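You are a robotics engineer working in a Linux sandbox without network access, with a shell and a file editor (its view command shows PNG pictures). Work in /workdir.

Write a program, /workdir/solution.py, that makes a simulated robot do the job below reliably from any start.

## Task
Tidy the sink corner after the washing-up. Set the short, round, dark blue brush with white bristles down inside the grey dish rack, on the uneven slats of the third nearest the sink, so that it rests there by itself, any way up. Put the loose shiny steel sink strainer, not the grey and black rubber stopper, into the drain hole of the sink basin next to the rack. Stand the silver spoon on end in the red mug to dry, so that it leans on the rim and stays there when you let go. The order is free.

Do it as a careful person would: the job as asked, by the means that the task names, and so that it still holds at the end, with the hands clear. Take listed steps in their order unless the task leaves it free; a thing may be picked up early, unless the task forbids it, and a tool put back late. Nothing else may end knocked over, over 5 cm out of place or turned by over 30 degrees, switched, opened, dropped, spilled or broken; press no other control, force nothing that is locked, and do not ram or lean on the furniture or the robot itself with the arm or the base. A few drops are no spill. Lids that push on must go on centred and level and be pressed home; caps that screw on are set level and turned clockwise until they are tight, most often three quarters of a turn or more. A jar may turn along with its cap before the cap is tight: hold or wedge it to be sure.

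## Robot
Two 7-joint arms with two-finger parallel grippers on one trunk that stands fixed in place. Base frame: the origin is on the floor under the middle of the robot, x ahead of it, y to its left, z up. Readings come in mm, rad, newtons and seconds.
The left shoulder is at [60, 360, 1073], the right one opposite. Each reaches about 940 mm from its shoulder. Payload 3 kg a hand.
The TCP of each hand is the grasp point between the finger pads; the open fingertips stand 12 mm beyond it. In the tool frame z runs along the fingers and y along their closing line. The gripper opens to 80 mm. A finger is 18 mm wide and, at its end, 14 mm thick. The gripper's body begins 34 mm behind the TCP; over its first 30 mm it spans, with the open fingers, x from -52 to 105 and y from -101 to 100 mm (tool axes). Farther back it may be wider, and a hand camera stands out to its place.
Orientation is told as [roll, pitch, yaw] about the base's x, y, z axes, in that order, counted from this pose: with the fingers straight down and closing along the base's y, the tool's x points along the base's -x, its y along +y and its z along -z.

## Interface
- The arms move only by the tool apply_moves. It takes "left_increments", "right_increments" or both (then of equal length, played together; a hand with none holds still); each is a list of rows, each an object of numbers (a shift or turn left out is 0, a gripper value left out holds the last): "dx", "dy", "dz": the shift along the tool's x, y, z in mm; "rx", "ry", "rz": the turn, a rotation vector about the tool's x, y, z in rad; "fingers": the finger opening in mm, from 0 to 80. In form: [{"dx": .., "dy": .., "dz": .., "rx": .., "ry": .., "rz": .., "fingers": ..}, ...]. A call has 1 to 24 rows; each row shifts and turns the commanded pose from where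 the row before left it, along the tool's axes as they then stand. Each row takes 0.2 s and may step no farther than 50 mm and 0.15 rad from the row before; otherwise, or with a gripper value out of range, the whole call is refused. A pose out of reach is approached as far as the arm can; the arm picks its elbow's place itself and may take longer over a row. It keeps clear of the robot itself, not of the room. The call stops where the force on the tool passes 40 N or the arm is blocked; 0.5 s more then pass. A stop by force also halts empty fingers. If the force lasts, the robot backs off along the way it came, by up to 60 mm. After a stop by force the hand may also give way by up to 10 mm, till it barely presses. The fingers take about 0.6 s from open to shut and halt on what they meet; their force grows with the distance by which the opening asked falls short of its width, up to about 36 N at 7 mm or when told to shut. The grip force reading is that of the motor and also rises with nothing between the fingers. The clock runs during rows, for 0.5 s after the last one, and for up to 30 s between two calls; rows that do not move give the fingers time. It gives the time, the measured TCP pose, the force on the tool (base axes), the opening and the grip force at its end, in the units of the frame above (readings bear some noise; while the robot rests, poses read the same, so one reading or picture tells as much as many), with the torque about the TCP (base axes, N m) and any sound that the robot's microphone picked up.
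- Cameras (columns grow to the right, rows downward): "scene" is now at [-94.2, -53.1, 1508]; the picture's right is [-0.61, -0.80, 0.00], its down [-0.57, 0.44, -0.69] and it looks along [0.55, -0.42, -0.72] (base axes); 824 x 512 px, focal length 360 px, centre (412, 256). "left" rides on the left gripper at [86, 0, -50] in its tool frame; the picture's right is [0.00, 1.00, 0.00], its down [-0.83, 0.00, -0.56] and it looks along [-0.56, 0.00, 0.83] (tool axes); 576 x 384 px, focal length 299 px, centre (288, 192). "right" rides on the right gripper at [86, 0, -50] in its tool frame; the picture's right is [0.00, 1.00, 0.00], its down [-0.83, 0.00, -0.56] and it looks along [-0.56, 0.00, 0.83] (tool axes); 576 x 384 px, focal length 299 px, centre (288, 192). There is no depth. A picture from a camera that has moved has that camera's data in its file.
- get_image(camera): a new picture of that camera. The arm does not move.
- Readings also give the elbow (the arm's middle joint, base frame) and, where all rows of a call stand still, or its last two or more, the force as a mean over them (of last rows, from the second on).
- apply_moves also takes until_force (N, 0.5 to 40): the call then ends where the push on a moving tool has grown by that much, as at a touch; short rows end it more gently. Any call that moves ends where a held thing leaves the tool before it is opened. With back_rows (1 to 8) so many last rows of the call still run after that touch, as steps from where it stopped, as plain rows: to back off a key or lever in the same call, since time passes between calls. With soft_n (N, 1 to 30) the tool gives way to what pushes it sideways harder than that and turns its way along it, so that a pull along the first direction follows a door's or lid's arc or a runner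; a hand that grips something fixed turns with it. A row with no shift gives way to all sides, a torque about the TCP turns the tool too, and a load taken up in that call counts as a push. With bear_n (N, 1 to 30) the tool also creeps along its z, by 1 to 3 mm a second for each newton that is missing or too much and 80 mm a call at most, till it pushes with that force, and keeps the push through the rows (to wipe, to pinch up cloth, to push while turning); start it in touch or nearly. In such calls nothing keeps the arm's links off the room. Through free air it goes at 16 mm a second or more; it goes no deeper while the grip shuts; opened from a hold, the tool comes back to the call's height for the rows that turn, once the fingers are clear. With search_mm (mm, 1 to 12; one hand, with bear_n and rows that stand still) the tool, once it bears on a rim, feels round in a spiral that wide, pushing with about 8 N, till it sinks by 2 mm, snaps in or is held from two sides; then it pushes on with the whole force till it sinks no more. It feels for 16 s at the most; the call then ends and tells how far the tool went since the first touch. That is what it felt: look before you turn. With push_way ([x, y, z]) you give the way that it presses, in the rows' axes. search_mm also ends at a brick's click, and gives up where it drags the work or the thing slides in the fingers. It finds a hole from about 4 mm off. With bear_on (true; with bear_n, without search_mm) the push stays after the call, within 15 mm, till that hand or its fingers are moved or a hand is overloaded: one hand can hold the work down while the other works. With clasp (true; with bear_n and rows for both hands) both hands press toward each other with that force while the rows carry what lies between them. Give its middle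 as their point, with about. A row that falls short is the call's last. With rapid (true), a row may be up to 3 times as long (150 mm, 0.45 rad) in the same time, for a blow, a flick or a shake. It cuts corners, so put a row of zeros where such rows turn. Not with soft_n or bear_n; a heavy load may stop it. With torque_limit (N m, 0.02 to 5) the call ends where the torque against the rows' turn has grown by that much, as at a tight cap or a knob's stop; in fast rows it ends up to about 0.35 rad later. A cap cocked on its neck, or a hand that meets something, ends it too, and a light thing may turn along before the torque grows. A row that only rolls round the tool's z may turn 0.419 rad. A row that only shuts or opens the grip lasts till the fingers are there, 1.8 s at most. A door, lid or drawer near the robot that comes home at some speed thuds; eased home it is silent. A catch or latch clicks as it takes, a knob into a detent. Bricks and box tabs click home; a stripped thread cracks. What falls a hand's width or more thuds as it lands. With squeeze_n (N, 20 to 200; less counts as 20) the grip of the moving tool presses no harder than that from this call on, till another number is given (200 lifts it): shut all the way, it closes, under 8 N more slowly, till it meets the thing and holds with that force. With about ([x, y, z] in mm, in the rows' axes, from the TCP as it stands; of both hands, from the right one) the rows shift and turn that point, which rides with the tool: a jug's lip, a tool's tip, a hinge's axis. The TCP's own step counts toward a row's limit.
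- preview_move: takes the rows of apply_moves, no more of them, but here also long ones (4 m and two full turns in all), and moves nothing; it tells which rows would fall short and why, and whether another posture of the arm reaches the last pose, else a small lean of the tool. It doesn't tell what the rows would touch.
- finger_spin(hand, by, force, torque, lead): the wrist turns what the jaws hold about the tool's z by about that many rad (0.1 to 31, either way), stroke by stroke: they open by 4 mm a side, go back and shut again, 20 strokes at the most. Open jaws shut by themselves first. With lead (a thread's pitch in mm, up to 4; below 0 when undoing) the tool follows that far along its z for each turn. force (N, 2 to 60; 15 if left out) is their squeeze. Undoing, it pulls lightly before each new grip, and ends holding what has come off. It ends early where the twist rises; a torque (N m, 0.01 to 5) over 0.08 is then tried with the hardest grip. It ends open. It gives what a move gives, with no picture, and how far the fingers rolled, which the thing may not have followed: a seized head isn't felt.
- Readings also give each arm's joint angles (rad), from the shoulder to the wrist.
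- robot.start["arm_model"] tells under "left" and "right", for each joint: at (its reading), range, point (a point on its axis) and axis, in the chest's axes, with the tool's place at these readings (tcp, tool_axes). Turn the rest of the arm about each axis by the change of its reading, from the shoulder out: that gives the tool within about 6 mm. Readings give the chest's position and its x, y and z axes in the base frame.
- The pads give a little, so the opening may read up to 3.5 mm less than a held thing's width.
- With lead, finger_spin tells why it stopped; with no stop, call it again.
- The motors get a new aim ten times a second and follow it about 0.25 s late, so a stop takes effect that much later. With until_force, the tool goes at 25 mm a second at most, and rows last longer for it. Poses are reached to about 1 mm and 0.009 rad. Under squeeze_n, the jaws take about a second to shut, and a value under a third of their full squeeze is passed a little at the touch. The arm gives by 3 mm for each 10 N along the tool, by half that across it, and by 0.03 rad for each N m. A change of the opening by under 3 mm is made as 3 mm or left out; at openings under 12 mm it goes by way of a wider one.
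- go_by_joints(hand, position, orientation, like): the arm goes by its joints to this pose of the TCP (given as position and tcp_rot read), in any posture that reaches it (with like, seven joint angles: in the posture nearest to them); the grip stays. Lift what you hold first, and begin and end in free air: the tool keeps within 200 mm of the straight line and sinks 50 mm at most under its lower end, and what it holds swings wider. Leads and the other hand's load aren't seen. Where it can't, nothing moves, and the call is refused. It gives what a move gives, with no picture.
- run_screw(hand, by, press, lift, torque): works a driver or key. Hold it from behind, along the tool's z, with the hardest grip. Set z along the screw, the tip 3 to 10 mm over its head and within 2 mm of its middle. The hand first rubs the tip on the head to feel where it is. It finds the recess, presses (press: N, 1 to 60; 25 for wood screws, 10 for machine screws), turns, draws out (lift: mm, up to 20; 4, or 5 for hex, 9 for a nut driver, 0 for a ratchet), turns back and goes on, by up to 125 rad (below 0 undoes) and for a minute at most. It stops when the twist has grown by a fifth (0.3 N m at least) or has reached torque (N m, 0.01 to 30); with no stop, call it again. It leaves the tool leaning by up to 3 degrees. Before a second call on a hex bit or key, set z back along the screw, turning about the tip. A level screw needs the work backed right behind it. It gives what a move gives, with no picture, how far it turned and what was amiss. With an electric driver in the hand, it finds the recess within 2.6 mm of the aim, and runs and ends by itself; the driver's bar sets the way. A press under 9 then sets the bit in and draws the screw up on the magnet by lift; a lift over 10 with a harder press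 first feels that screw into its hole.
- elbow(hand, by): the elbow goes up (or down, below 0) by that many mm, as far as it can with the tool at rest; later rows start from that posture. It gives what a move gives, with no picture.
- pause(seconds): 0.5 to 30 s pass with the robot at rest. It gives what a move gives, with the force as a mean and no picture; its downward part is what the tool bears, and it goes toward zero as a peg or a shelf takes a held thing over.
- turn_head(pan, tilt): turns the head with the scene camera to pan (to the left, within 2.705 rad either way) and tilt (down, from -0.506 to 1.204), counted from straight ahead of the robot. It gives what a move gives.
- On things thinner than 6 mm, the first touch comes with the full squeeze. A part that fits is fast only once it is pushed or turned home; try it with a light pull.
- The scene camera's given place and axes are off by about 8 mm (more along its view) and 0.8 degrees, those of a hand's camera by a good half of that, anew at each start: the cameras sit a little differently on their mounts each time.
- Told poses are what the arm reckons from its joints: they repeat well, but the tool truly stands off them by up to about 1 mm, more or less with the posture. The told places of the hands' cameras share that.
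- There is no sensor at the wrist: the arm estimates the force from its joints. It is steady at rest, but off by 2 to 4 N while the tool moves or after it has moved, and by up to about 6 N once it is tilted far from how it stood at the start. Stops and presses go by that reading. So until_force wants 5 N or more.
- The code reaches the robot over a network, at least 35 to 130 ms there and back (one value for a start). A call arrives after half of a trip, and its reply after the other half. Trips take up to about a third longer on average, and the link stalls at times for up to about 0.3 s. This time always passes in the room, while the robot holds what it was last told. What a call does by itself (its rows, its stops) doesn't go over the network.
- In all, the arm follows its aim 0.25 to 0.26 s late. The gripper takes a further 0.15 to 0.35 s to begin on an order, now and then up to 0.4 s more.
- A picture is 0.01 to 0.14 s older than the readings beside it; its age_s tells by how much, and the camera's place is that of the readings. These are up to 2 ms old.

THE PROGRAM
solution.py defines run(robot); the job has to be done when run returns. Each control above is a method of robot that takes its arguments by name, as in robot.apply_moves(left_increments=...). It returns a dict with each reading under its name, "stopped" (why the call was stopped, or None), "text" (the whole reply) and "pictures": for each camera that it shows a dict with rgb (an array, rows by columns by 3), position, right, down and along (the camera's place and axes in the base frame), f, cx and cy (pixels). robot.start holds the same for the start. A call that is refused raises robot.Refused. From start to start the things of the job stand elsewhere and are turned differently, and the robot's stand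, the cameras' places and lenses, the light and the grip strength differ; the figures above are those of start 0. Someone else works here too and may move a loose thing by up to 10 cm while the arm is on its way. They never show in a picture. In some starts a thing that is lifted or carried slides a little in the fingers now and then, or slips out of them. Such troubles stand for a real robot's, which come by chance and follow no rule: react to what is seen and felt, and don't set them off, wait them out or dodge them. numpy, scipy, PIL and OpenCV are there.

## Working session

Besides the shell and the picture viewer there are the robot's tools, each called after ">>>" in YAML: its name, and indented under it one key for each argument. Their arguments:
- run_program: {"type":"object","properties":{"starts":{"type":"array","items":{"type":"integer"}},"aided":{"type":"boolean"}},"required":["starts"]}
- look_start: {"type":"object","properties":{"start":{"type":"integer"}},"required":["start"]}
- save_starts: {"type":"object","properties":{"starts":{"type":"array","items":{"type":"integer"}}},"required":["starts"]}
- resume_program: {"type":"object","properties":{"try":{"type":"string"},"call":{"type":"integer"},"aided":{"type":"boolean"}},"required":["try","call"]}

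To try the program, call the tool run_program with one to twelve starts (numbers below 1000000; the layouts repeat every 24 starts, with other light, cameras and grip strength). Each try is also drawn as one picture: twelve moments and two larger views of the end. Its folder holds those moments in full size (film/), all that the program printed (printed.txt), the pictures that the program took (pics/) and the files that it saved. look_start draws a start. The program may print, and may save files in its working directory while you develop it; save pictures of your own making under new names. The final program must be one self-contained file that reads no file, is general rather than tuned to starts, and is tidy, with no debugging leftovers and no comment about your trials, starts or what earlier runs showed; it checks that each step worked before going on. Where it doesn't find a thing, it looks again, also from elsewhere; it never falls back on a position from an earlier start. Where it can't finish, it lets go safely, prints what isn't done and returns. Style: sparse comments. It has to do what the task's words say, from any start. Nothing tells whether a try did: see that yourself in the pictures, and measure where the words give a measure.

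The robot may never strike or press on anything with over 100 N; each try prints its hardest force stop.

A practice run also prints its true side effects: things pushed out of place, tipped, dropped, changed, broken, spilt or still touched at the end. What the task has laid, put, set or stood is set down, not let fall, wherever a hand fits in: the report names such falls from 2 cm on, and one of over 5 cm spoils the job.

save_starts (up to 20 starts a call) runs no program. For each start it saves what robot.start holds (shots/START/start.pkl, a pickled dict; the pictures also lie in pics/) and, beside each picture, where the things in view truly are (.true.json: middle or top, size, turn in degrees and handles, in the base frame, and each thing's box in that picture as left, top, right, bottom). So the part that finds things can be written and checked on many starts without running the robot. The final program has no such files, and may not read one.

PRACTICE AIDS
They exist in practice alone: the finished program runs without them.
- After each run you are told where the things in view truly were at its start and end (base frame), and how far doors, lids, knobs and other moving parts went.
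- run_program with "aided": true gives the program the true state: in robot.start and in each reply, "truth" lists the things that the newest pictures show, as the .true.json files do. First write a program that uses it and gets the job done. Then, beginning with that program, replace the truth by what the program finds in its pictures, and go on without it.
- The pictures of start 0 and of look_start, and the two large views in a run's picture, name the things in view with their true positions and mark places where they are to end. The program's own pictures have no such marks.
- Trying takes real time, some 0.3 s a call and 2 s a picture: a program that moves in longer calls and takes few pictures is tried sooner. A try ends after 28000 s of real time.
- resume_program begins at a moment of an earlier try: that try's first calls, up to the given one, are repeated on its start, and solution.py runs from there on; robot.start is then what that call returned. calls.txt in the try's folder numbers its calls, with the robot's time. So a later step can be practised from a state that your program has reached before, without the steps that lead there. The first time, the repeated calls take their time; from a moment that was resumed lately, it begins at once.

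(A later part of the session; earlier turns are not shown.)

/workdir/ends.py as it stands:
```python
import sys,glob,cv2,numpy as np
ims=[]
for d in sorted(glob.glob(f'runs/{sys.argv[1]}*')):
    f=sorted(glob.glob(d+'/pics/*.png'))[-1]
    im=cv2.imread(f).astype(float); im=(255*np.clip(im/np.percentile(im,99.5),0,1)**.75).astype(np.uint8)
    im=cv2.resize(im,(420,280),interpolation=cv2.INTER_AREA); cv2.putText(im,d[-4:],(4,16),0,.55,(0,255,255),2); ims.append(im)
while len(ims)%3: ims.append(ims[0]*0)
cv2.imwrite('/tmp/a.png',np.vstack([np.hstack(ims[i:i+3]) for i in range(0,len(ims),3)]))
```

```bash
cd /workdir && ls && python ends.py 068 && wc -l solution.py && md5sum solution.py
```

```text
__pycache__
aid.py
aid2.py
build.py
cal.py
dev.py
devlog.py
e_all.py
e_pick.py
ed.py
ends.py
final.py
geo.py
inject_drop.py
inject_fall.py
inject_only.py
inject_put.py
inject_rake.py
inject_roll.py
inject_slip.py
inject_spoon.py
kin.py
layouts.pkl
lg.py
lib.py
m1.py
m2.py
m3.py
mkset.py
mont.py
off.py
ov.py
pics
probe.py
rep.py
rp.py
runs
s1.py
s2.py
sheet.py
shots
solution.py
solution_044.py
solution_054.py
solution_060.py
solution_065.py
sp.sh
src
src_019
src_029b
src_034
src_036
src_042
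src_044
src_054
src_060
src_062
src_065
src_aided
start0
t1.py
t10.py
t11.py
t12.py
t13.py
t14.py
t15.py
t2.py
t20.py
t21.py
t22.py
t23.py
t24.py
t25.py
t26.py
t27.py
t28.py
t29.py
t3.py
t30.py
t31.py
t32.py
t33.py
t34.py
t35.py
t36.py
t37.py
t38.py
t39.py
t4.py
t40.py
t41.py
t42.py
t43.py
t44.py
t45.py
t46.py
t47.py
t48.py
t49.py
t5.py
t50.py
t51.py
t52.py
t53.py
t54.py
t55.py
t56.py
t57.py
t58.py
t59.py
t6.py
t60.py
t61.py
t62.py
t63.py
t64.py
t65.py
t7.py
t70.py
t71.py
t72.py
t73.py
t74.py
t8.py
t9.py
tab.py
tomo.py
tomo2.py
tomo3.py
tomo4.py
unused.py
v2.py
vt.py
1821 solution.py
df459b6791241ad55a5f1836d30b2df9  solution.py
```

View /tmp/a.png

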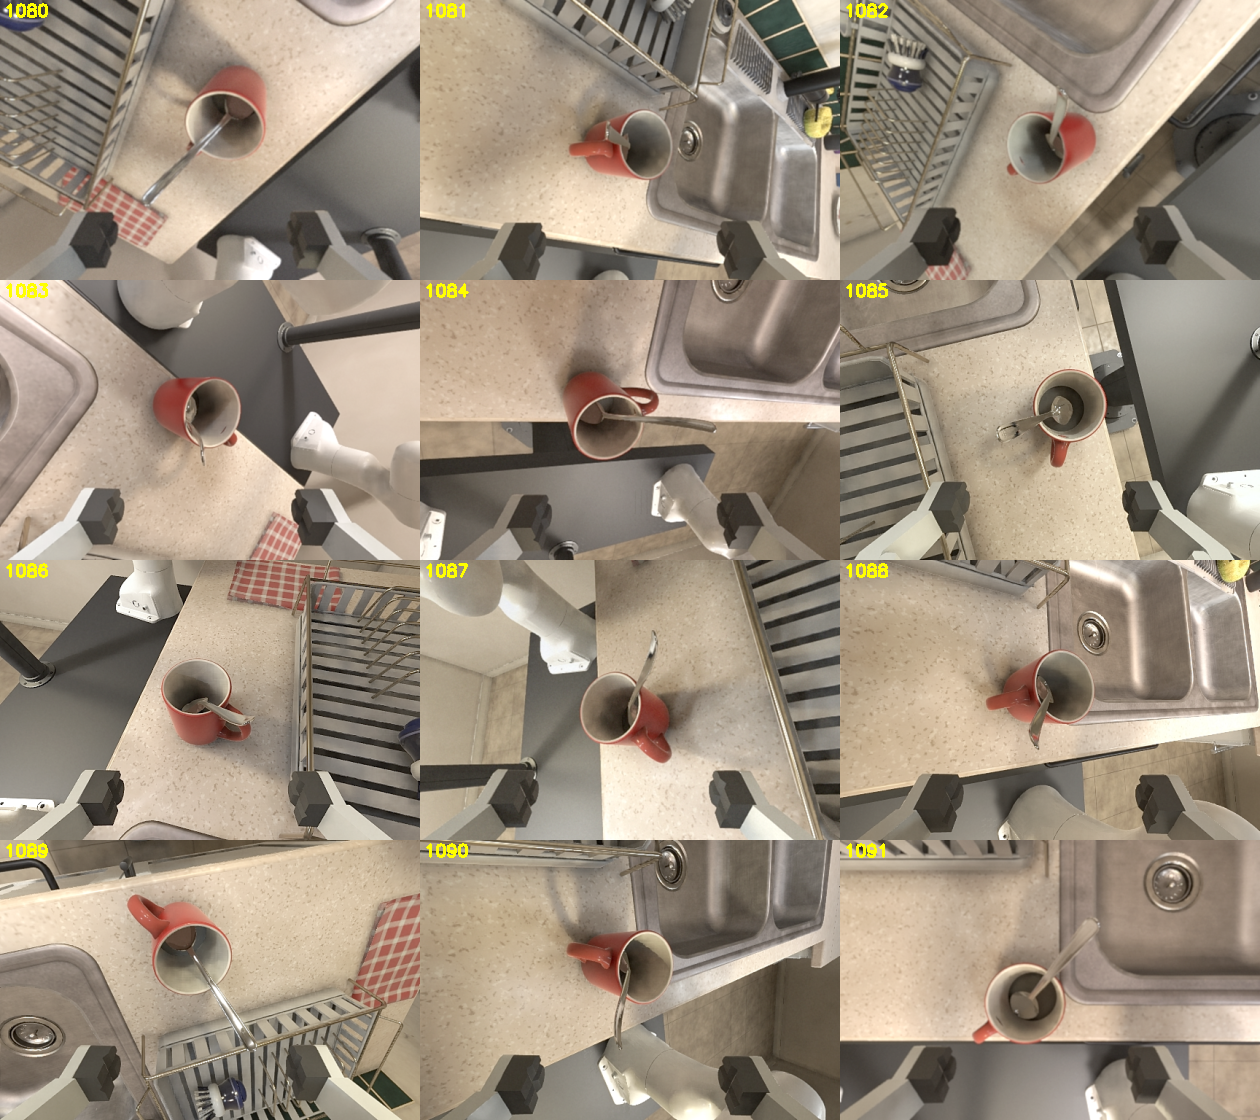

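```bash
cd /workdir && cat ends.py && ls runs | tail -30
```

```text
import sys,glob,cv2,numpy as np
ims=[]
for d in sorted(glob.glob(f'runs/{sys.argv[1]}*')):
    f=sorted(glob.glob(d+'/pics/*.png'))[-1]
    im=cv2.imread(f).astype(float); im=(255*np.clip(im/np.percentile(im,99.5),0,1)**.75).astype(np.uint8)
    im=cv2.resize(im,(420,280),interpolation=cv2.INTER_AREA); cv2.putText(im,d[-4:],(4,16),0,.55,(0,255,255),2); ims.append(im)
while len(ims)%3: ims.append(ims[0]*0)
cv2.imwrite('/tmp/a.png',np.vstack([np.hstack(ims[i:i+3]) for i in range(0,len(ims),3)]))
064_start1058
064_start1061
064_start1064
065_start1068
065_start1069
065_start1070
065_start1071
065_start1072
065_start1073
065_start1074
065_start1075
065_start1076
065_start1077
065_start1078
065_start1079
066_start1073
066_start1074
067_start1073
068_start1080
068_start1081
068_start1082
068_start1083
068_start1084
068_start1085
068_start1086
068_start1087
068_start1088
068_start1089
068_start1090
068_start1091
```

>>> run_program:
  starts: [1092,1093,1094,1095,1096,1097,1098,1099,1100,1101,1102,1103]
  aided: false

```text
start 1092: the program ran to its end; ended at 324 s after 202 calls; force stops 0; side effects: none; picture: runs/069_start1092/film.png
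truly, at the start (base frame, mm): palm brush middle [817.0, -452.0, 958.0], turned -6.0 degrees; dish rack top [669.0, -136.0, 941.0], turned -90.0 degrees; basket strainer middle [821.0, -545.0, 951.0], turned -89.0 degrees; basket drain hole top [558.0, -499.0, 728.0], turned -90.0 degrees; spoon middle [384.0, 106.0, 919.0], turned 18.0 degrees; pull-down spray head middle [636.0, -519.0, 1147.0], slid to -0.0 (shut 0.0, open 75.0); dish rack middle [689.0, -36.0, 979.0], turned -90.0 degrees; tap spout middle [741.0, -621.0, 1252.0], turned to -45.1 degrees (shut -45.0, open 48.0); rack cutlery cup middle [862.0, -158.0, 969.0], turned -90.0 degrees; mug middle [350.0, -155.0, 957.0], turned 52.0 degrees; tea towel middle [481.0, 275.0, 913.0], its own corners [[355.0, 365.0, 911.0], [353.0, 359.0, 913.0], [363.0, 360.0, 914.0], [364.0, 363.0, 916.0]], 26% lying open; brush soap button middle [822.0, -404.0, 957.0], slid to -0.0 (shut 0.0, open 6.0)
truly, at the end (base frame, mm): palm brush middle [651.0, -139.0, 970.0], turned 2.0 degrees; dish rack top [669.0, -136.0, 941.0], turned -90.0 degrees; basket strainer middle [558.0, -499.0, 735.0], turned 12.0 degrees; basket drain hole top [558.0, -499.0, 728.0], turned -90.0 degrees; spoon middle [364.0, -189.0, 997.0], turned 141.0 degrees; pull-down spray head middle [636.0, -519.0, 1147.0], slid to -0.0 (shut 0.0, open 75.0)
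truly, parts that move: pull-down spray head slides from 0 (shut) to 75 (open) mm: -0 at the start, -0 to -0 on the way, -0 at the end; tap spout turns from -45 (shut) to 48 (open) degrees: -45.1 at the start, -45.1 to -45.1 on the way, -45.1 at the end; brush soap button slides from 0 (shut) to 6 (open) mm: -0 at the start, -0 to -0 on the way, -0 at the end; tap lever turns from 0 (shut) to 42 (open) degrees: -0 at the start, -0 to -0 on the way, -0 at the end; tap heat knob turns from 0 (shut) to 90 (open) degrees: -0 at the start, -0 to -0 on the way, -0 at the end; left sink cupboard door turns from 0 (shut) to 108 (open) degrees: 0 at the start, 0 to 0 on the way, 0 at the end; pan cupboard door turns from 0 (shut) to 108 (open) degrees: 0 at the start, 0 to 0 on the way, 0 at the end
Done.

start 1093: the program ran to its end; ended at 323 s after 207 calls; force stops 0; side effects: none; picture: runs/069_start1093/film.png
truly, at the start (base frame, mm): palm brush middle [767.0, -551.0, 958.0], turned -6.0 degrees; dish rack top [619.0, -236.0, 941.0], turned -90.0 degrees; basket strainer middle [771.0, -645.0, 951.0], turned -89.0 degrees; basket drain hole top [509.0, -599.0, 728.0], turned -90.0 degrees; spoon middle [301.0, -6.0, 919.0], turned 38.0 degrees; pull-down spray head middle [586.0, -619.0, 1147.0], slid to -0.0 (shut 0.0, open 75.0); mug middle [293.0, -266.0, 957.0], turned -66.0 degrees; dish rack middle [639.0, -135.0, 979.0], turned -90.0 degrees; tea towel middle [431.0, 175.0, 913.0], its own corners [[305.0, 265.0, 911.0], [303.0, 259.0, 913.0], [313.0, 260.0, 914.0], [314.0, 263.0, 916.0]], 26% lying open; rack cutlery cup middle [812.0, -258.0, 969.0], turned -90.0 degrees
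truly, at the end (base frame, mm): palm brush middle [601.0, -239.0, 971.0], turned 0.0 degrees; dish rack top [619.0, -236.0, 941.0], turned -90.0 degrees; basket strainer middle [508.0, -597.0, 735.0], turned 4.0 degrees; basket drain hole top [509.0, -599.0, 728.0], turned -90.0 degrees; spoon middle [301.0, -272.0, 993.0], turned 127.0 degrees; pull-down spray head middle [586.0, -619.0, 1147.0], slid to -0.0 (shut 0.0, open 75.0); tap spout middle [691.0, -721.0, 1252.0], turned to -45.1 degrees (shut -45.0, open 48.0); mug middle [293.0, -266.0, 957.0], turned -66.0 degrees
truly, parts that move: pull-down spray head slides from 0 (shut) to 75 (open) mm: -0 at the start, -0 to -0 on the way, -0 at the end; tap spout turns from -45 (shut) to 48 (open) degrees: -45.1 at the start, -45.1 to -45.1 on the way, -45.1 at the end; brush soap button slides from 0 (shut) to 6 (open) mm: -0 at the start, -0 to -0 on the way, -0 at the end; tap lever turns from 0 (shut) to 42 (open) degrees: -0 at the start, -0 to -0 on the way, -0 at the end; tap heat knob turns from 0 (shut) to 90 (open) degrees: -0 at the start, -0 to -0 on the way, -0 at the end; left sink cupboard door turns from 0 (shut) to 108 (open) degrees: 0 at the start, 0 to 0 on the way, 0 at the end; pan cupboard door turns from 0 (shut) to 108 (open) degrees: 0 at the start, 0 to 0 on the way, 0 at the end
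strainer: the strainer has slipped out of the fingers
Done.

start 1094: the program ran to its end; ended at 335 s after 204 calls; force stops 0; side effects: none; picture: runs/069_start1094/film.png
truly, at the start (base frame, mm): palm brush middle [917.0, -351.0, 958.0], turned -6.0 degrees; dish rack top [769.0, -36.0, 941.0], turned -90.0 degrees; basket strainer middle [921.0, -445.0, 951.0], turned -89.0 degrees; basket drain hole top [659.0, -399.0, 728.0], turned -90.0 degrees; spoon middle [418.0, 243.0, 919.0], turned -93.0 degrees; pull-down spray head middle [736.0, -419.0, 1147.0], slid to -0.0 (shut 0.0, open 75.0); mug middle [436.0, -52.0, 957.0], turned -87.0 degrees; tap spout middle [841.0, -521.0, 1252.0], turned to -45.1 degrees (shut -45.0, open 48.0); dish rack middle [789.0, 65.0, 979.0], turned -90.0 degrees; tea towel middle [581.0, 375.0, 913.0], its own corners [[455.0, 465.0, 911.0], [453.0, 459.0, 913.0], [463.0, 460.0, 914.0], [464.0, 463.0, 916.0]], 26% lying open; tap lever middle [849.0, -671.0, 990.0], turned to -0.0 degrees (shut 0.0, open 42.0)
truly, at the end (base frame, mm): palm brush middle [745.0, -37.0, 971.0], turned 4.0 degrees; basket strainer middle [659.0, -399.0, 735.0], turned -20.0 degrees; basket drain hole top [659.0, -399.0, 728.0], turned -90.0 degrees; spoon middle [442.0, -67.0, 998.0], turned 105.0 degrees
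truly, parts that move: pull-down spray head slides from 0 (shut) to 75 (open) mm: -0 at the start, -0 to -0 on the way, -0 at the end; tap spout turns from -45 (shut) to 48 (open) degrees: -45.1 at the start, -45.1 to -45.1 on the way, -45.1 at the end; tap lever turns from 0 (shut) to 42 (open) degrees: -0 at the start, -0 to -0 on the way, -0 at the end; brush soap button slides from 0 (shut) to 6 (open) mm: -0 at the start, -0 to -0 on the way, -0 at the end; tap heat knob turns from 0 (shut) to 90 (open) degrees: -0 at the start, -0 to -0 on the way, -0 at the end; spray button slides from 0 (shut) to 2 (open) mm: -0 at the start, -0 to -0 on the way, -0 at the end; left sink cupboard door turns from 0 (shut) to 108 (open) degrees: 0 at the start, 0 to 0 on the way, 0 at the end; pan cupboard door turns from 0 (shut) to 108 (open) degrees: 0 at the start, 0 to 0 on the way, 0 at the end
Done.

start 1095: the program ran to its end; ended at 323 s after 202 calls; force stops 0; side effects: none; picture: runs/069_start1095/film.png
truly, at the start (base frame, mm): palm brush middle [767.0, -502.0, 958.0], turned -6.0 degrees; dish rack top [619.0, -186.0, 941.0], turned -90.0 degrees; basket strainer middle [771.0, -595.0, 951.0], turned -89.0 degrees; basket drain hole top [508.0, -549.0, 728.0], turned -90.0 degrees; spoon middle [336.0, 30.0, 919.0], turned 159.0 degrees; pull-down spray head middle [586.0, -569.0, 1147.0], slid to -0.0 (shut 0.0, open 75.0); dish rack middle [639.0, -86.0, 979.0], turned -90.0 degrees; mug middle [260.0, -110.0, 957.0], turned 170.0 degrees; tea towel middle [431.0, 225.0, 913.0], its own corners [[305.0, 315.0, 911.0], [303.0, 309.0, 913.0], [313.0, 310.0, 914.0], [314.0, 313.0, 916.0]], 26% lying open; disposer stopper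 middle [742.0, -376.0, 930.0], turned -90.0 degrees; brush soap button middle [772.0, -454.0, 957.0], slid to -0.0 (shut 0.0, open 6.0); rack cutlery cup middle [812.0, -208.0, 969.0], turned -90.0 degrees
truly, at the end (base frame, mm): palm brush middle [599.0, -187.0, 970.0], turned -1.0 degrees; dish rack top [619.0, -186.0, 941.0], turned -90.0 degrees; basket strainer middle [509.0, -549.0, 735.0], turned 97.0 degrees; basket drain hole top [508.0, -549.0, 728.0], turned -90.0 degrees; spoon middle [273.0, -87.0, 993.0], turned -79.0 degrees; pull-down spray head middle [586.0, -569.0, 1147.0], slid to -0.0 (shut 0.0, open 75.0); tap spout middle [691.0, -671.0, 1252.0], turned to -45.1 degrees (shut -45.0, open 48.0)
truly, parts that move: pull-down spray head slides from 0 (shut) to 75 (open) mm: -0 at the start, -0 to -0 on the way, -0 at the end; brush soap button slides from 0 (shut) to 6 (open) mm: -0 at the start, -0 to -0 on the way, -0 at the end; tap spout turns from -45 (shut) to 48 (open) degrees: -45.1 at the start, -45.1 to -45.1 on the way, -45.1 at the end; tap lever turns from 0 (shut) to 42 (open) degrees: -0 at the start, -0 to -0 on the way, -0 at the end; tap heat knob turns from 0 (shut) to 90 (open) degrees: -0 at the start, -0 to -0 on the way, -0 at the end; spray button slides from 0 (shut) to 2 (open) mm: -0 at the start, -0 to -0 on the way, -0 at the end; left sink cupboard door turns from 0 (shut) to 108 (open) degrees: 0 at the start, 0 to 0 on the way, 0 at the end; pan cupboard door turns from 0 (shut) to 108 (open) degrees: 0 at the start, 0 to 0 on the way, 0 at the end
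Done.

start 1096: the program ran to its end; ended at 346 s after 210 calls; force stops 0; side effects: none; picture: runs/069_start1096/film.png
truly, at the start (base frame, mm): palm brush middle [767.0, -301.0, 958.0], turned -6.0 degrees; dish rack top [619.0, 14.0, 941.0], turned -90.0 degrees; basket strainer middle [771.0, -395.0, 951.0], turned -89.0 degrees; basket drain hole top [509.0, -349.0, 728.0], turned -90.0 degrees; spoon middle [345.0, 154.0, 919.0], turned 71.0 degrees; red mug top [311.0, -40.0, 917.0], turned 130.0 degrees; pull-down spray head middle [586.0, -369.0, 1147.0], slid to -0.0 (shut 0.0, open 75.0); spray button middle [590.0, -385.0, 1134.0], slid to -0.0 (shut 0.0, open 2.0); mug middle [299.0, -26.0, 957.0], turned 130.0 degrees; tap spout middle [691.0, -471.0, 1252.0], turned to -45.1 degrees (shut -45.0, open 48.0); dish rack middle [639.0, 115.0, 979.0], turned -90.0 degrees; brush soap button middle [772.0, -254.0, 957.0], slid to -0.0 (shut 0.0, open 6.0); tap lever middle [699.0, -621.0, 990.0], turned to -0.0 degrees (shut 0.0, open 42.0); disposer stopper middle [742.0, -176.0, 930.0], turned -90.0 degrees
truly, at the end (base frame, mm): palm brush middle [610.0, 12.0, 971.0], turned 0.0 degrees; dish rack top [619.0, 14.0, 941.0], turned -90.0 degrees; basket strainer middle [511.0, -349.0, 735.0], turned 109.0 degrees; basket drain hole top [509.0, -349.0, 728.0], turned -90.0 degrees; spoon middle [335.0, -53.0, 992.0], turned 151.0 degrees; tea towel middle [431.0, 425.0, 913.0], its own corners [[305.0, 515.0, 911.0], [303.0, 509.0, 913.0], [313.0, 510.0, 914.0], [314.0, 513.0, 916.0]], 26% lying open; pull-down spray head middle [586.0, -369.0, 1147.0], slid to -0.0 (shut 0.0, open 75.0); tap spout middle [691.0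, -471.0, 1252.0], turned to -45.1 degrees (shut -45.0, open 48.0)
truly, parts that move: pull-down spray head slides from 0 (shut) to 75 (open) mm: -0 at the start, -0 to -0 on the way, -0 at the end; spray button slides from 0 (shut) to 2 (open) mm: -0 at the start, -0 to -0 on the way, -0 at the end; tap spout turns from -45 (shut) to 48 (open) degrees: -45.1 at the start, -45.1 to -45.1 on the way, -45.1 at the end; brush soap button slides from 0 (shut) to 6 (open) mm: -0 at the start, -0 to -0 on the way, -0 at the end; tap lever turns from 0 (shut) to 42 (open) degrees: -0 at the start, -0 to -0 on the way, -0 at the end; tap heat knob turns from 0 (shut) to 90 (open) degrees: -0 at the start, -0 to -0 on the way, -0 at the end; left sink cupboard door turns from 0 (shut) to 108 (open) degrees: 0 at the start, 0 to 0 on the way, 0 at the end; pan cupboard door turns from 0 (shut) to 108 (open) degrees: 0 at the start, 0 to 0 on the way, 0 at the end
Done.

start 1097: the program ran to its end; ended at 462 s after 268 calls; force stops 0; side effects: none; picture: runs/069_start1097/film.png
truly, at the start (base frame, mm): palm brush middle [867.0, -301.0, 958.0], turned -6.0 degrees; dish rack top [719.0, 14.0, 941.0], turned -90.0 degrees; basket strainer middle [871.0, -395.0, 951.0], turned -89.0 degrees; basket drain hole top [609.0, -349.0, 728.0], turned -90.0 degrees; spoon middle [452.0, 177.0, 919.0], turned -110.0 degrees; pull-down spray head middle [686.0, -369.0, 1147.0], slid to -0.0 (shut 0.0, open 75.0); spray button middle [690.0, -385.0, 1134.0], slid to -0.0 (shut 0.0, open 2.0); tap spout middle [791.0, -471.0, 1252.0], turned to -45.1 degrees (shut -45.0, open 48.0); mug middle [397.0, -17.0, 957.0], turned 93.0 degrees; dish rack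 middle [739.0, 115.0, 979.0], turned -90.0 degrees; tap lever middle [799.0, -621.0, 990.0], turned to -0.0 degrees (shut 0.0, open 42.0); brush soap button middle [872.0, -254.0, 957.0], slid to -0.0 (shut 0.0, open 6.0); ribbed drip mat middle [831.0, -552.0, 923.0], turned -90.0 degrees; tap heat knob middle [852.0, -616.0, 991.0], turned to -0.0 degrees (shut 0.0, open 90.0)
truly, at the end (base frame, mm): palm brush middle [724.0, 13.0, 971.0], turned 3.0 degrees; dish rack top [719.0, 14.0, 941.0], turned -90.0 degrees; basket strainer middle [608.0, -349.0, 735.0], turned -32.0 degrees; basket drain hole top [609.0, -349.0, 728.0], turned -90.0 degrees; spoon middle [413.0, -60.0, 994.0], turned 137.0 degrees; red mug top [398.0, -35.0, 917.0], turned 93.0 degrees; tea towel middle [531.0, 425.0, 913.0], its own corners [[405.0, 515.0, 911.0], [403.0, 509.0, 913.0], [413.0, 510.0, 914.0], [414.0, 513.0, 916.0]], 26% lying open
truly, parts that move: pull-down spray head slides from 0 (shut) to 75 (open) mm: -0 at the start, -0 to -0 on the way, -0 at the end; spray button slides from 0 (shut) to 2 (open) mm: -0 at the start, -0 to -0 on the way, -0 at the end; tap spout turns from -45 (shut) to 48 (open) degrees: -45.1 at the start, -45.1 to -45.1 on the way, -45.1 at the end; tap lever turns from 0 (shut) to 42 (open) degrees: -0 at the start, -0 to -0 on the way, -0 at the end; brush soap button slides from 0 (shut) to 6 (open) mm: -0 at the start, -0 to -0 on the way, -0 at the end; tap heat knob turns from 0 (shut) to 90 (open) degrees: -0 at the start, -0 to -0 on the way, -0 at the end; left sink cupboard door turns from 0 (shut) to 108 (open) degrees: 0 at the start, 0 to 0 on the way, 0 at the end; pan cupboard door turns from 0 (shut) to 108 (open)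 degrees: 0 at the start, 0 to 0 on the way, 0 at the end
strainer: stopped in row 2 (right hand): the held thing left the tool; the commanded pose is now the measured one
strainer: the strainer has slipped out of the fingers
spoon: the spoon has slipped out of the fingers
Done.

start 1098: the program ran to its end; ended at 329 s after 206 calls; force stops 0; side effects: none; picture: runs/069_start1098/film.png
truly, at the start (base frame, mm): palm brush middle [917.0, -351.0, 958.0], turned -6.0 degrees; dish rack top [769.0, -36.0, 941.0], turned -90.0 degrees; basket strainer middle [921.0, -445.0, 951.0], turned -89.0 degrees; basket drain hole top [659.0, -399.0, 728.0], turned -90.0 degrees; spoon middle [481.0, 79.0, 919.0], turned 60.0 degrees; red mug top [446.0, -117.0, 917.0], turned 35.0 degrees; pull-down spray head middle [736.0, -419.0, 1147.0], slid to -0.0 (shut 0.0, open 75.0); mug middle [461.0, -107.0, 957.0], turned 35.0 degrees; tap spout middle [841.0, -521.0, 1252.0], turned to -45.1 degrees (shut -45.0, open 48.0)
truly, at the end (base frame, mm): palm brush middle [770.0, -39.0, 970.0], turned 4.0 degrees; dish rack top [769.0, -36.0, 941.0], turned -90.0 degrees; basket strainer middle [661.0, -398.0, 735.0], turned 11.0 degrees; basket drain hole top [659.0, -399.0, 728.0], turned -90.0 degrees; spoon middle [469.0, -131.0, 993.0], turned 152.0 degrees
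truly, parts that move: pull-down spray head slides from 0 (shut) to 75 (open) mm: -0 at the start, -0 to -0 on the way, -0 at the end; tap spout turns from -45 (shut) to 48 (open) degrees: -45.1 at the start, -45.1 to -45.1 on the way, -45.1 at the end; brush soap button slides from 0 (shut) to 6 (open) mm: -0 at the start, -0 to -0 on the way, -0 at the end; tap lever turns from 0 (shut) to 42 (open) degrees: -0 at the start, -0 to -0 on the way, -0 at the end; tap heat knob turns from 0 (shut) to 90 (open) degrees: -0 at the start, -0 to -0 on the way, -0 at the end; left sink cupboard door turns from 0 (shut) to 108 (open) degrees: 0 at the start, 0 to 0 on the way, 0 at the end; pan cupboard door turns from 0 (shut) to 108 (open) degrees: 0 at the start, 0 to 0 on the way, 0 at the end
Done.

start 1099: the program ran to its end; ended at 345 s after 207 calls; force stops 0; side effects: none; picture: runs/069_start1099/film.png
truly, at the start (base frame, mm): palm brush middle [767.0, -502.0, 958.0], turned -6.0 degrees; dish rack top [619.0, -186.0, 941.0], turned -90.0 degrees; basket strainer middle [771.0, -595.0, 951.0], turned -89.0 degrees; basket drain hole top [508.0, -549.0, 728.0], turned -90.0 degrees; spoon middle [313.0, -4.0, 919.0], turned 72.0 degrees; pull-down spray head middle [586.0, -569.0, 1147.0], slid to -0.0 (shut 0.0, open 75.0); spray button middle [590.0, -585.0, 1134.0], slid to -0.0 (shut 0.0, open 2.0); tap spout middle [691.0, -671.0, 1252.0], turned to -45.1 degrees (shut -45.0, open 48.0); dish rack middle [639.0, -86.0, 979.0], turned -90.0 degrees; mug middle [315.0, -207.0, 957.0], turned -172.0 degrees
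truly, at the end (base frame, mm): palm brush middle [615.0, -187.0, 971.0], turned 0.0 degrees; dish rack top [619.0, -186.0, 941.0], turned -90.0 degrees; basket strainer middle [509.0, -549.0, 735.0], turned 135.0 degrees; basket drain hole top [508.0, -549.0, 728.0], turned -90.0 degrees; spoon middle [353.0, -222.0, 992.0], turned 137.0 degrees; pull-down spray head middle [586.0, -569.0, 1147.0], slid to -0.0 (shut 0.0, open 75.0); tap spout middle [691.0, -671.0, 1252.0], turned to -45.1 degrees (shut -45.0, open 48.0)
truly, parts that move: pull-down spray head slides from 0 (shut) to 75 (open) mm: -0 at the start, -0 to -0 on the way, -0 at the end; spray button slides from 0 (shut) to 2 (open) mm: -0 at the start, -0 to -0 on the way, -0 at the end; tap spout turns from -45 (shut) to 48 (open) degrees: -45.1 at the start, -45.1 to -45.1 on the way, -45.1 at the end; brush soap button slides from 0 (shut) to 6 (open) mm: -0 at the start, -0 to -0 on the way, -0 at the end; tap lever turns from 0 (shut) to 42 (open) degrees: -0 at the start, -0 to -0 on the way, -0 at the end; tap heat knob turns from 0 (shut) to 90 (open) degrees: -0 at the start, -0 to -0 on the way, -0 at the end; left sink cupboard door turns from 0 (shut) to 108 (open) degrees: 0 at the start, 0 to 0 on the way, 0 at the end; pan cupboard door turns from 0 (shut) to 108 (open) degrees: 0 at the start, 0 to 0 on the way, 0 at the end
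Done.

start 1100: the program ran to its end; ended at 341 s after 210 calls; force stops 0; side effects: none; picture: runs/069_start1100/film.png
truly, at the start (base frame, mm): palm brush middle [767.0, -301.0, 958.0], turned -6.0 degrees; dish rack top [619.0, 14.0, 941.0], turned -90.0 degrees; basket strainer middle [771.0, -395.0, 951.0], turned -89.0 degrees; basket drain hole top [509.0, -349.0, 728.0], turned -90.0 degrees; spoon middle [305.0, 212.0, 919.0], turned 82.0 degrees; pull-down spray head middle [586.0, -369.0, 1147.0], slid to -0.0 (shut 0.0, open 75.0); spray button middle [590.0, -385.0, 1134.0], slid to -0.0 (shut 0.0, open 2.0); tap spout middle [691.0, -471.0, 1252.0], turned to -45.1 degrees (shut -45.0, open 48.0); dish rack middle [639.0, 115.0, 979.0], turned -90.0 degrees; tap lever middle [699.0, -621.0, 990.0], turned to -0.0 degrees (shut 0.0, open 42.0); rack cutlery cup middle [812.0, -8.0, 969.0], turned -90.0 degrees; brush soap button middle [772.0, -254.0, 957.0], slid to -0.0 (shut 0.0, open 6.0); mug middle [291.0, -49.0, 957.0], turned 76.0 degrees; tap heat knob middle [752.0, -616.0, 991.0], turned to -0.0 degrees (shut 0.0, open 90.0); ribbed drip mat middle [731.0, -552.0, 923.0], turned -90.0 degrees
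truly, at the end (base frame, mm): palm brush middle [603.0, 11.0, 971.0], turned 2.0 degrees; dish rack top [619.0, 14.0, 941.0], turned -90.0 degrees; basket strainer middle [508.0, -348.0, 735.0], turned 42.0 degrees; basket drain hole top [509.0, -349.0, 728.0], turned -90.0 degrees; spoon middle [311.0, -77.0, 993.0], turned 159.0 degrees; tea towel middle [431.0, 425.0, 913.0], its own corners [[305.0, 515.0, 911.0], [303.0, 509.0, 913.0], [313.0, 510.0, 914.0], [314.0, 513.0, 916.0]], 26% lying open; pull-down spray head middle [586.0, -369.0, 1147.0], slid to -0.0 (shut 0.0, open 75.0); tap spout middle [691.0, -471.0, 1252.0], turned to -45.1 degrees (shut -45.0, open 48.0)
truly, parts that move: pull-down spray head slides from 0 (shut) to 75 (open) mm: -0 at the start, -0 to -0 on the way, -0 at the end; spray button slides from 0 (shut) to 2 (open) mm: -0 at the start, -0 to -0 on the way, -0 at the end; tap spout turns from -45 (shut) to 48 (open) degrees: -45.1 at the start, -45.1 to -45.1 on the way, -45.1 at the end; tap lever turns from 0 (shut) to 42 (open) degrees: -0 at the start, -0 to -0 on the way, -0 at the end; brush soap button slides from 0 (shut) to 6 (open) mm: -0 at the start, -0 to -0 on the way, -0 at the end; tap heat knob turns from 0 (shut) to 90 (open) degrees: -0 at the start, -0 to -0 on the way, -0 at the end; left sink cupboard door turns from 0 (shut) to 108 (open) degrees: 0 at the start, 0 to 0 on the way, 0 at the end; pan cupboard door turns from 0 (shut) to 108 (open) degrees: 0 at the start, 0 to 0 on the way, 0 at the end
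Done.

start 1101: the program ran to its end; ended at 348 s after 213 calls; force stops 0; side effects: none; picture: runs/069_start1101/film.png
truly, at the start (base frame, mm): palm brush middle [767.0, -301.0, 958.0], turned -6.0 degrees; dish rack top [619.0, 14.0, 941.0], turned -90.0 degrees; basket strainer middle [771.0, -395.0, 951.0], turned -89.0 degrees; basket drain hole top [509.0, -349.0, 728.0], turned -90.0 degrees; spoon middle [320.0, 119.0, 919.0], turned 134.0 degrees; pull-down spray head middle [586.0, -369.0, 1147.0], slid to -0.0 (shut 0.0, open 75.0); dish rack middle [639.0, 115.0, 979.0], turned -90.0 degrees; rack cutlery cup middle [812.0, -8.0, 969.0], turned -90.0 degrees; mug middle [320.0, -48.0, 957.0], turned -90.0 degrees; disposer stopper middle [742.0, -176.0, 930.0], turned -90.0 degrees; brush soap button middle [772.0, -254.0, 957.0], slid to -0.0 (shut 0.0, open 6.0)
truly, at the end (base frame, mm): palm brush middle [577.0, 12.0, 971.0], turned -178.0 degrees; basket strainer middle [508.0, -348.0, 735.0], turned 114.0 degrees; basket drain hole top [509.0, -349.0, 728.0], turned -90.0 degrees; spoon middle [307.0, -54.0, 993.0], turned 65.0 degrees; tea towel middle [431.0, 425.0, 913.0], its own corners [[305.0, 515.0, 911.0], [303.0, 509.0, 913.0], [313.0, 510.0, 914.0], [314.0, 513.0, 916.0]], 26% lying open; pull-down spray head middle [586.0, -369.0, 1147.0], slid to -0.0 (shut 0.0, open 75.0); tap spout middle [691.0, -471.0, 1252.0], turned to -45.1 degrees (shut -45.0, open 48.0)
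truly, parts that move: pull-down spray head slides from 0 (shut) to 75 (open) mm: -0 at the start, -0 to -0 on the way, -0 at the end; brush soap button slides from 0 (shut) to 6 (open) mm: -0 at the start, -0 to -0 on the way, -0 at the end; tap spout turns from -45 (shut) to 48 (open) degrees: -45.1 at the start, -45.1 to -45.1 on the way, -45.1 at the end; tap lever turns from 0 (shut) to 42 (open) degrees: -0 at the start, -0 to -0 on the way, -0 at the end; tap heat knob turns from 0 (shut) to 90 (open) degrees: -0 at the start, -0 to -0 on the way, -0 at the end; left sink cupboard door turns from 0 (shut) to 108 (open) degrees: 0 at the start, 0 to 0 on the way, 0 at the end; pan cupboard door turns from 0 (shut) to 108 (open) degrees: 0 at the start, 0 to 0 on the way, 0 at the end
Done.

start 1102: the program ran to its end; ended at 361 s after 212 calls; force stops 0; side effects: none; picture: runs/069_start1102/film.png
truly, at the start (base frame, mm): palm brush middle [817.0, -451.0, 958.0], turned -6.0 degrees; dish rack top [669.0, -136.0, 941.0], turned -90.0 degrees; basket strainer middle [821.0, -545.0, 951.0], turned -89.0 degrees; basket drain hole top [559.0, -499.0, 728.0], turned -90.0 degrees; spoon middle [375.0, -13.0, 919.0], turned 146.0 degrees; pull-down spray head middle [636.0, -519.0, 1147.0], slid to -0.0 (shut 0.0, open 75.0); mug middle [336.0, -170.0, 957.0], turned -99.0 degrees; dish rack middle [689.0, -35.0, 979.0], turned -90.0 degrees; tap spout middle [741.0, -621.0, 1252.0], turned to -45.1 degrees (shut -45.0, open 48.0)
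truly, at the end (base frame, mm): palm brush middle [653.0, -131.0, 970.0], turned 2.0 degrees; dish rack top [669.0, -136.0, 941.0], turned -90.0 degrees; basket strainer middle [559.0, -499.0, 735.0], turned -63.0 degrees; basket drain hole top [559.0, -499.0, 728.0], turned -90.0 degrees; spoon middle [359.0, -169.0, 993.0], turned 143.0 degrees; pull-down spray head middle [636.0, -519.0, 1147.0], slid to -0.0 (shut 0.0, open 75.0)
truly, parts that move: pull-down spray head slides from 0 (shut) to 75 (open) mm: -0 at the start, -0 to -0 on the way, -0 at the end; tap spout turns from -45 (shut) to 48 (open) degrees: -45.1 at the start, -45.1 to -45.1 on the way, -45.1 at the end; brush soap button slides from 0 (shut) to 6 (open) mm: -0 at the start, -0 to -0 on the way, -0 at the end; tap lever turns from 0 (shut) to 42 (open) degrees: -0 at the start, -0 to -0 on the way, -0 at the end; tap heat knob turns from 0 (shut) to 90 (open) degrees: -0 at the start, -0 to -0 on the way, -0 at the end; spray button slides from 0 (shut) to 2 (open) mm: -0 at the start, -0 to -0 on the way, -0 at the end; left sink cupboard door turns from 0 (shut) to 108 (open) degrees: 0 at the start, 0 to 0 on the way, 0 at the end; pan cupboard door turns from 0 (shut) to 108 (open) degrees: 0 at the start, 0 to 0 on the way, 0 at the end
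Done.

start 1103: the program ran to its end; ended at 323 s after 208 calls; force stops 0; side effects: none; picture: runs/069_start1103/film.png
truly, at the start (base frame, mm): palm brush middle [817.0, -152.0, 958.0], turned -6.0 degrees; dish rack top [669.0, 164.0, 941.0], turned -90.0 degrees; basket strainer middle [821.0, -245.0, 951.0], turned -89.0 degrees; basket drain hole top [559.0, -199.0, 728.0], turned -90.0 degrees; spoon middle [343.0, 261.0, 919.0], turned 178.0 degrees; pull-down spray head middle [636.0, -219.0, 1147.0], slid to -0.0 (shut 0.0, open 75.0); spray button middle [640.0, -235.0, 1134.0], slid to -0.0 (shut 0.0, open 2.0); dish rack middle [689.0, 264.0, 979.0], turned -90.0 degrees; rack cutlery cup middle [862.0, 142.0, 969.0], turned -90.0 degrees; brush soap button middle [822.0, -104.0, 957.0], slid to -0.0 (shut 0.0, open 6.0); tap lever middle [749.0, -471.0, 990.0], turned to -0.0 degrees (shut 0.0, open 42.0); mug middle [376.0, 94.0, 957.0], turned 168.0 degrees; disposer stopper middle [792.0, -26.0, 930.0], turned -90.0 degrees; ribbed drip mat middle [781.0, -402.0, 923.0], turned -90.0 degrees; tap heat knob middle [802.0, -466.0, 991.0], turned to -0.0 degrees (shut 0.0, open 90.0)
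truly, at the end (base frame, mm): palm brush middle [650.0, 159.0, 971.0], turned 17.0 degrees; basket strainer middle [560.0, -199.0, 735.0], turned -27.0 degrees; basket drain hole top [559.0, -199.0, 728.0], turned -90.0 degrees; spoon middle [420.0, 83.0, 992.0], turned 167.0 degrees; tea towel middle [481.0, 575.0, 913.0], its own corners [[355.0, 665.0, 911.0], [353.0, 659.0, 913.0], [363.0, 660.0, 914.0], [364.0, 663.0, 916.0]], 26% lying open
truly, parts that move: pull-down spray head slides from 0 (shut) to 75 (open) mm: -0 at the start, -0 to -0 on the way, -0 at the end; spray button slides from 0 (shut) to 2 (open) mm: -0 at the start, -0 to -0 on the way, -0 at the end; brush soap button slides from 0 (shut) to 6 (open) mm: -0 at the start, -0 to -0 on the way, -0 at the end; tap lever turns from 0 (shut) to 42 (open) degrees: -0 at the start, -0 to -0 on the way, -0 at the end; tap heat knob turns from 0 (shut) to 90 (open) degrees: -0 at the start, -0 to -0 on the way, -0 at the end; tap spout turns from -45 (shut) to 48 (open) degrees: -45.1 at the start, -45.1 to -45.1 on the way, -45.1 at the end; left sink cupboard door turns from 0 (shut) to 108 (open) degrees: 0 at the start, 0 to 0 on the way, 0 at the end; pan cupboard door turns from 0 (shut) to 108 (open) degrees: 0 at the start, 0 to 0 on the way, 0 at the end
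Done.
```

```bash
cd /workdir && python ends.py 069 && md5sum solution.py && cat runs/069_start1093/printed.txt runs/069_start1097/printed.txt
```

```text
df459b6791241ad55a5f1836d30b2df9  solution.py
strainer: the strainer has slipped out of the fingers
Done.
strainer: stopped in row 2 (right hand): the held thing left the tool; the commanded pose is now the measured one
strainer: the strainer has slipped out of the fingers
spoon: the spoon has slipped out of the fingers
Done.
```

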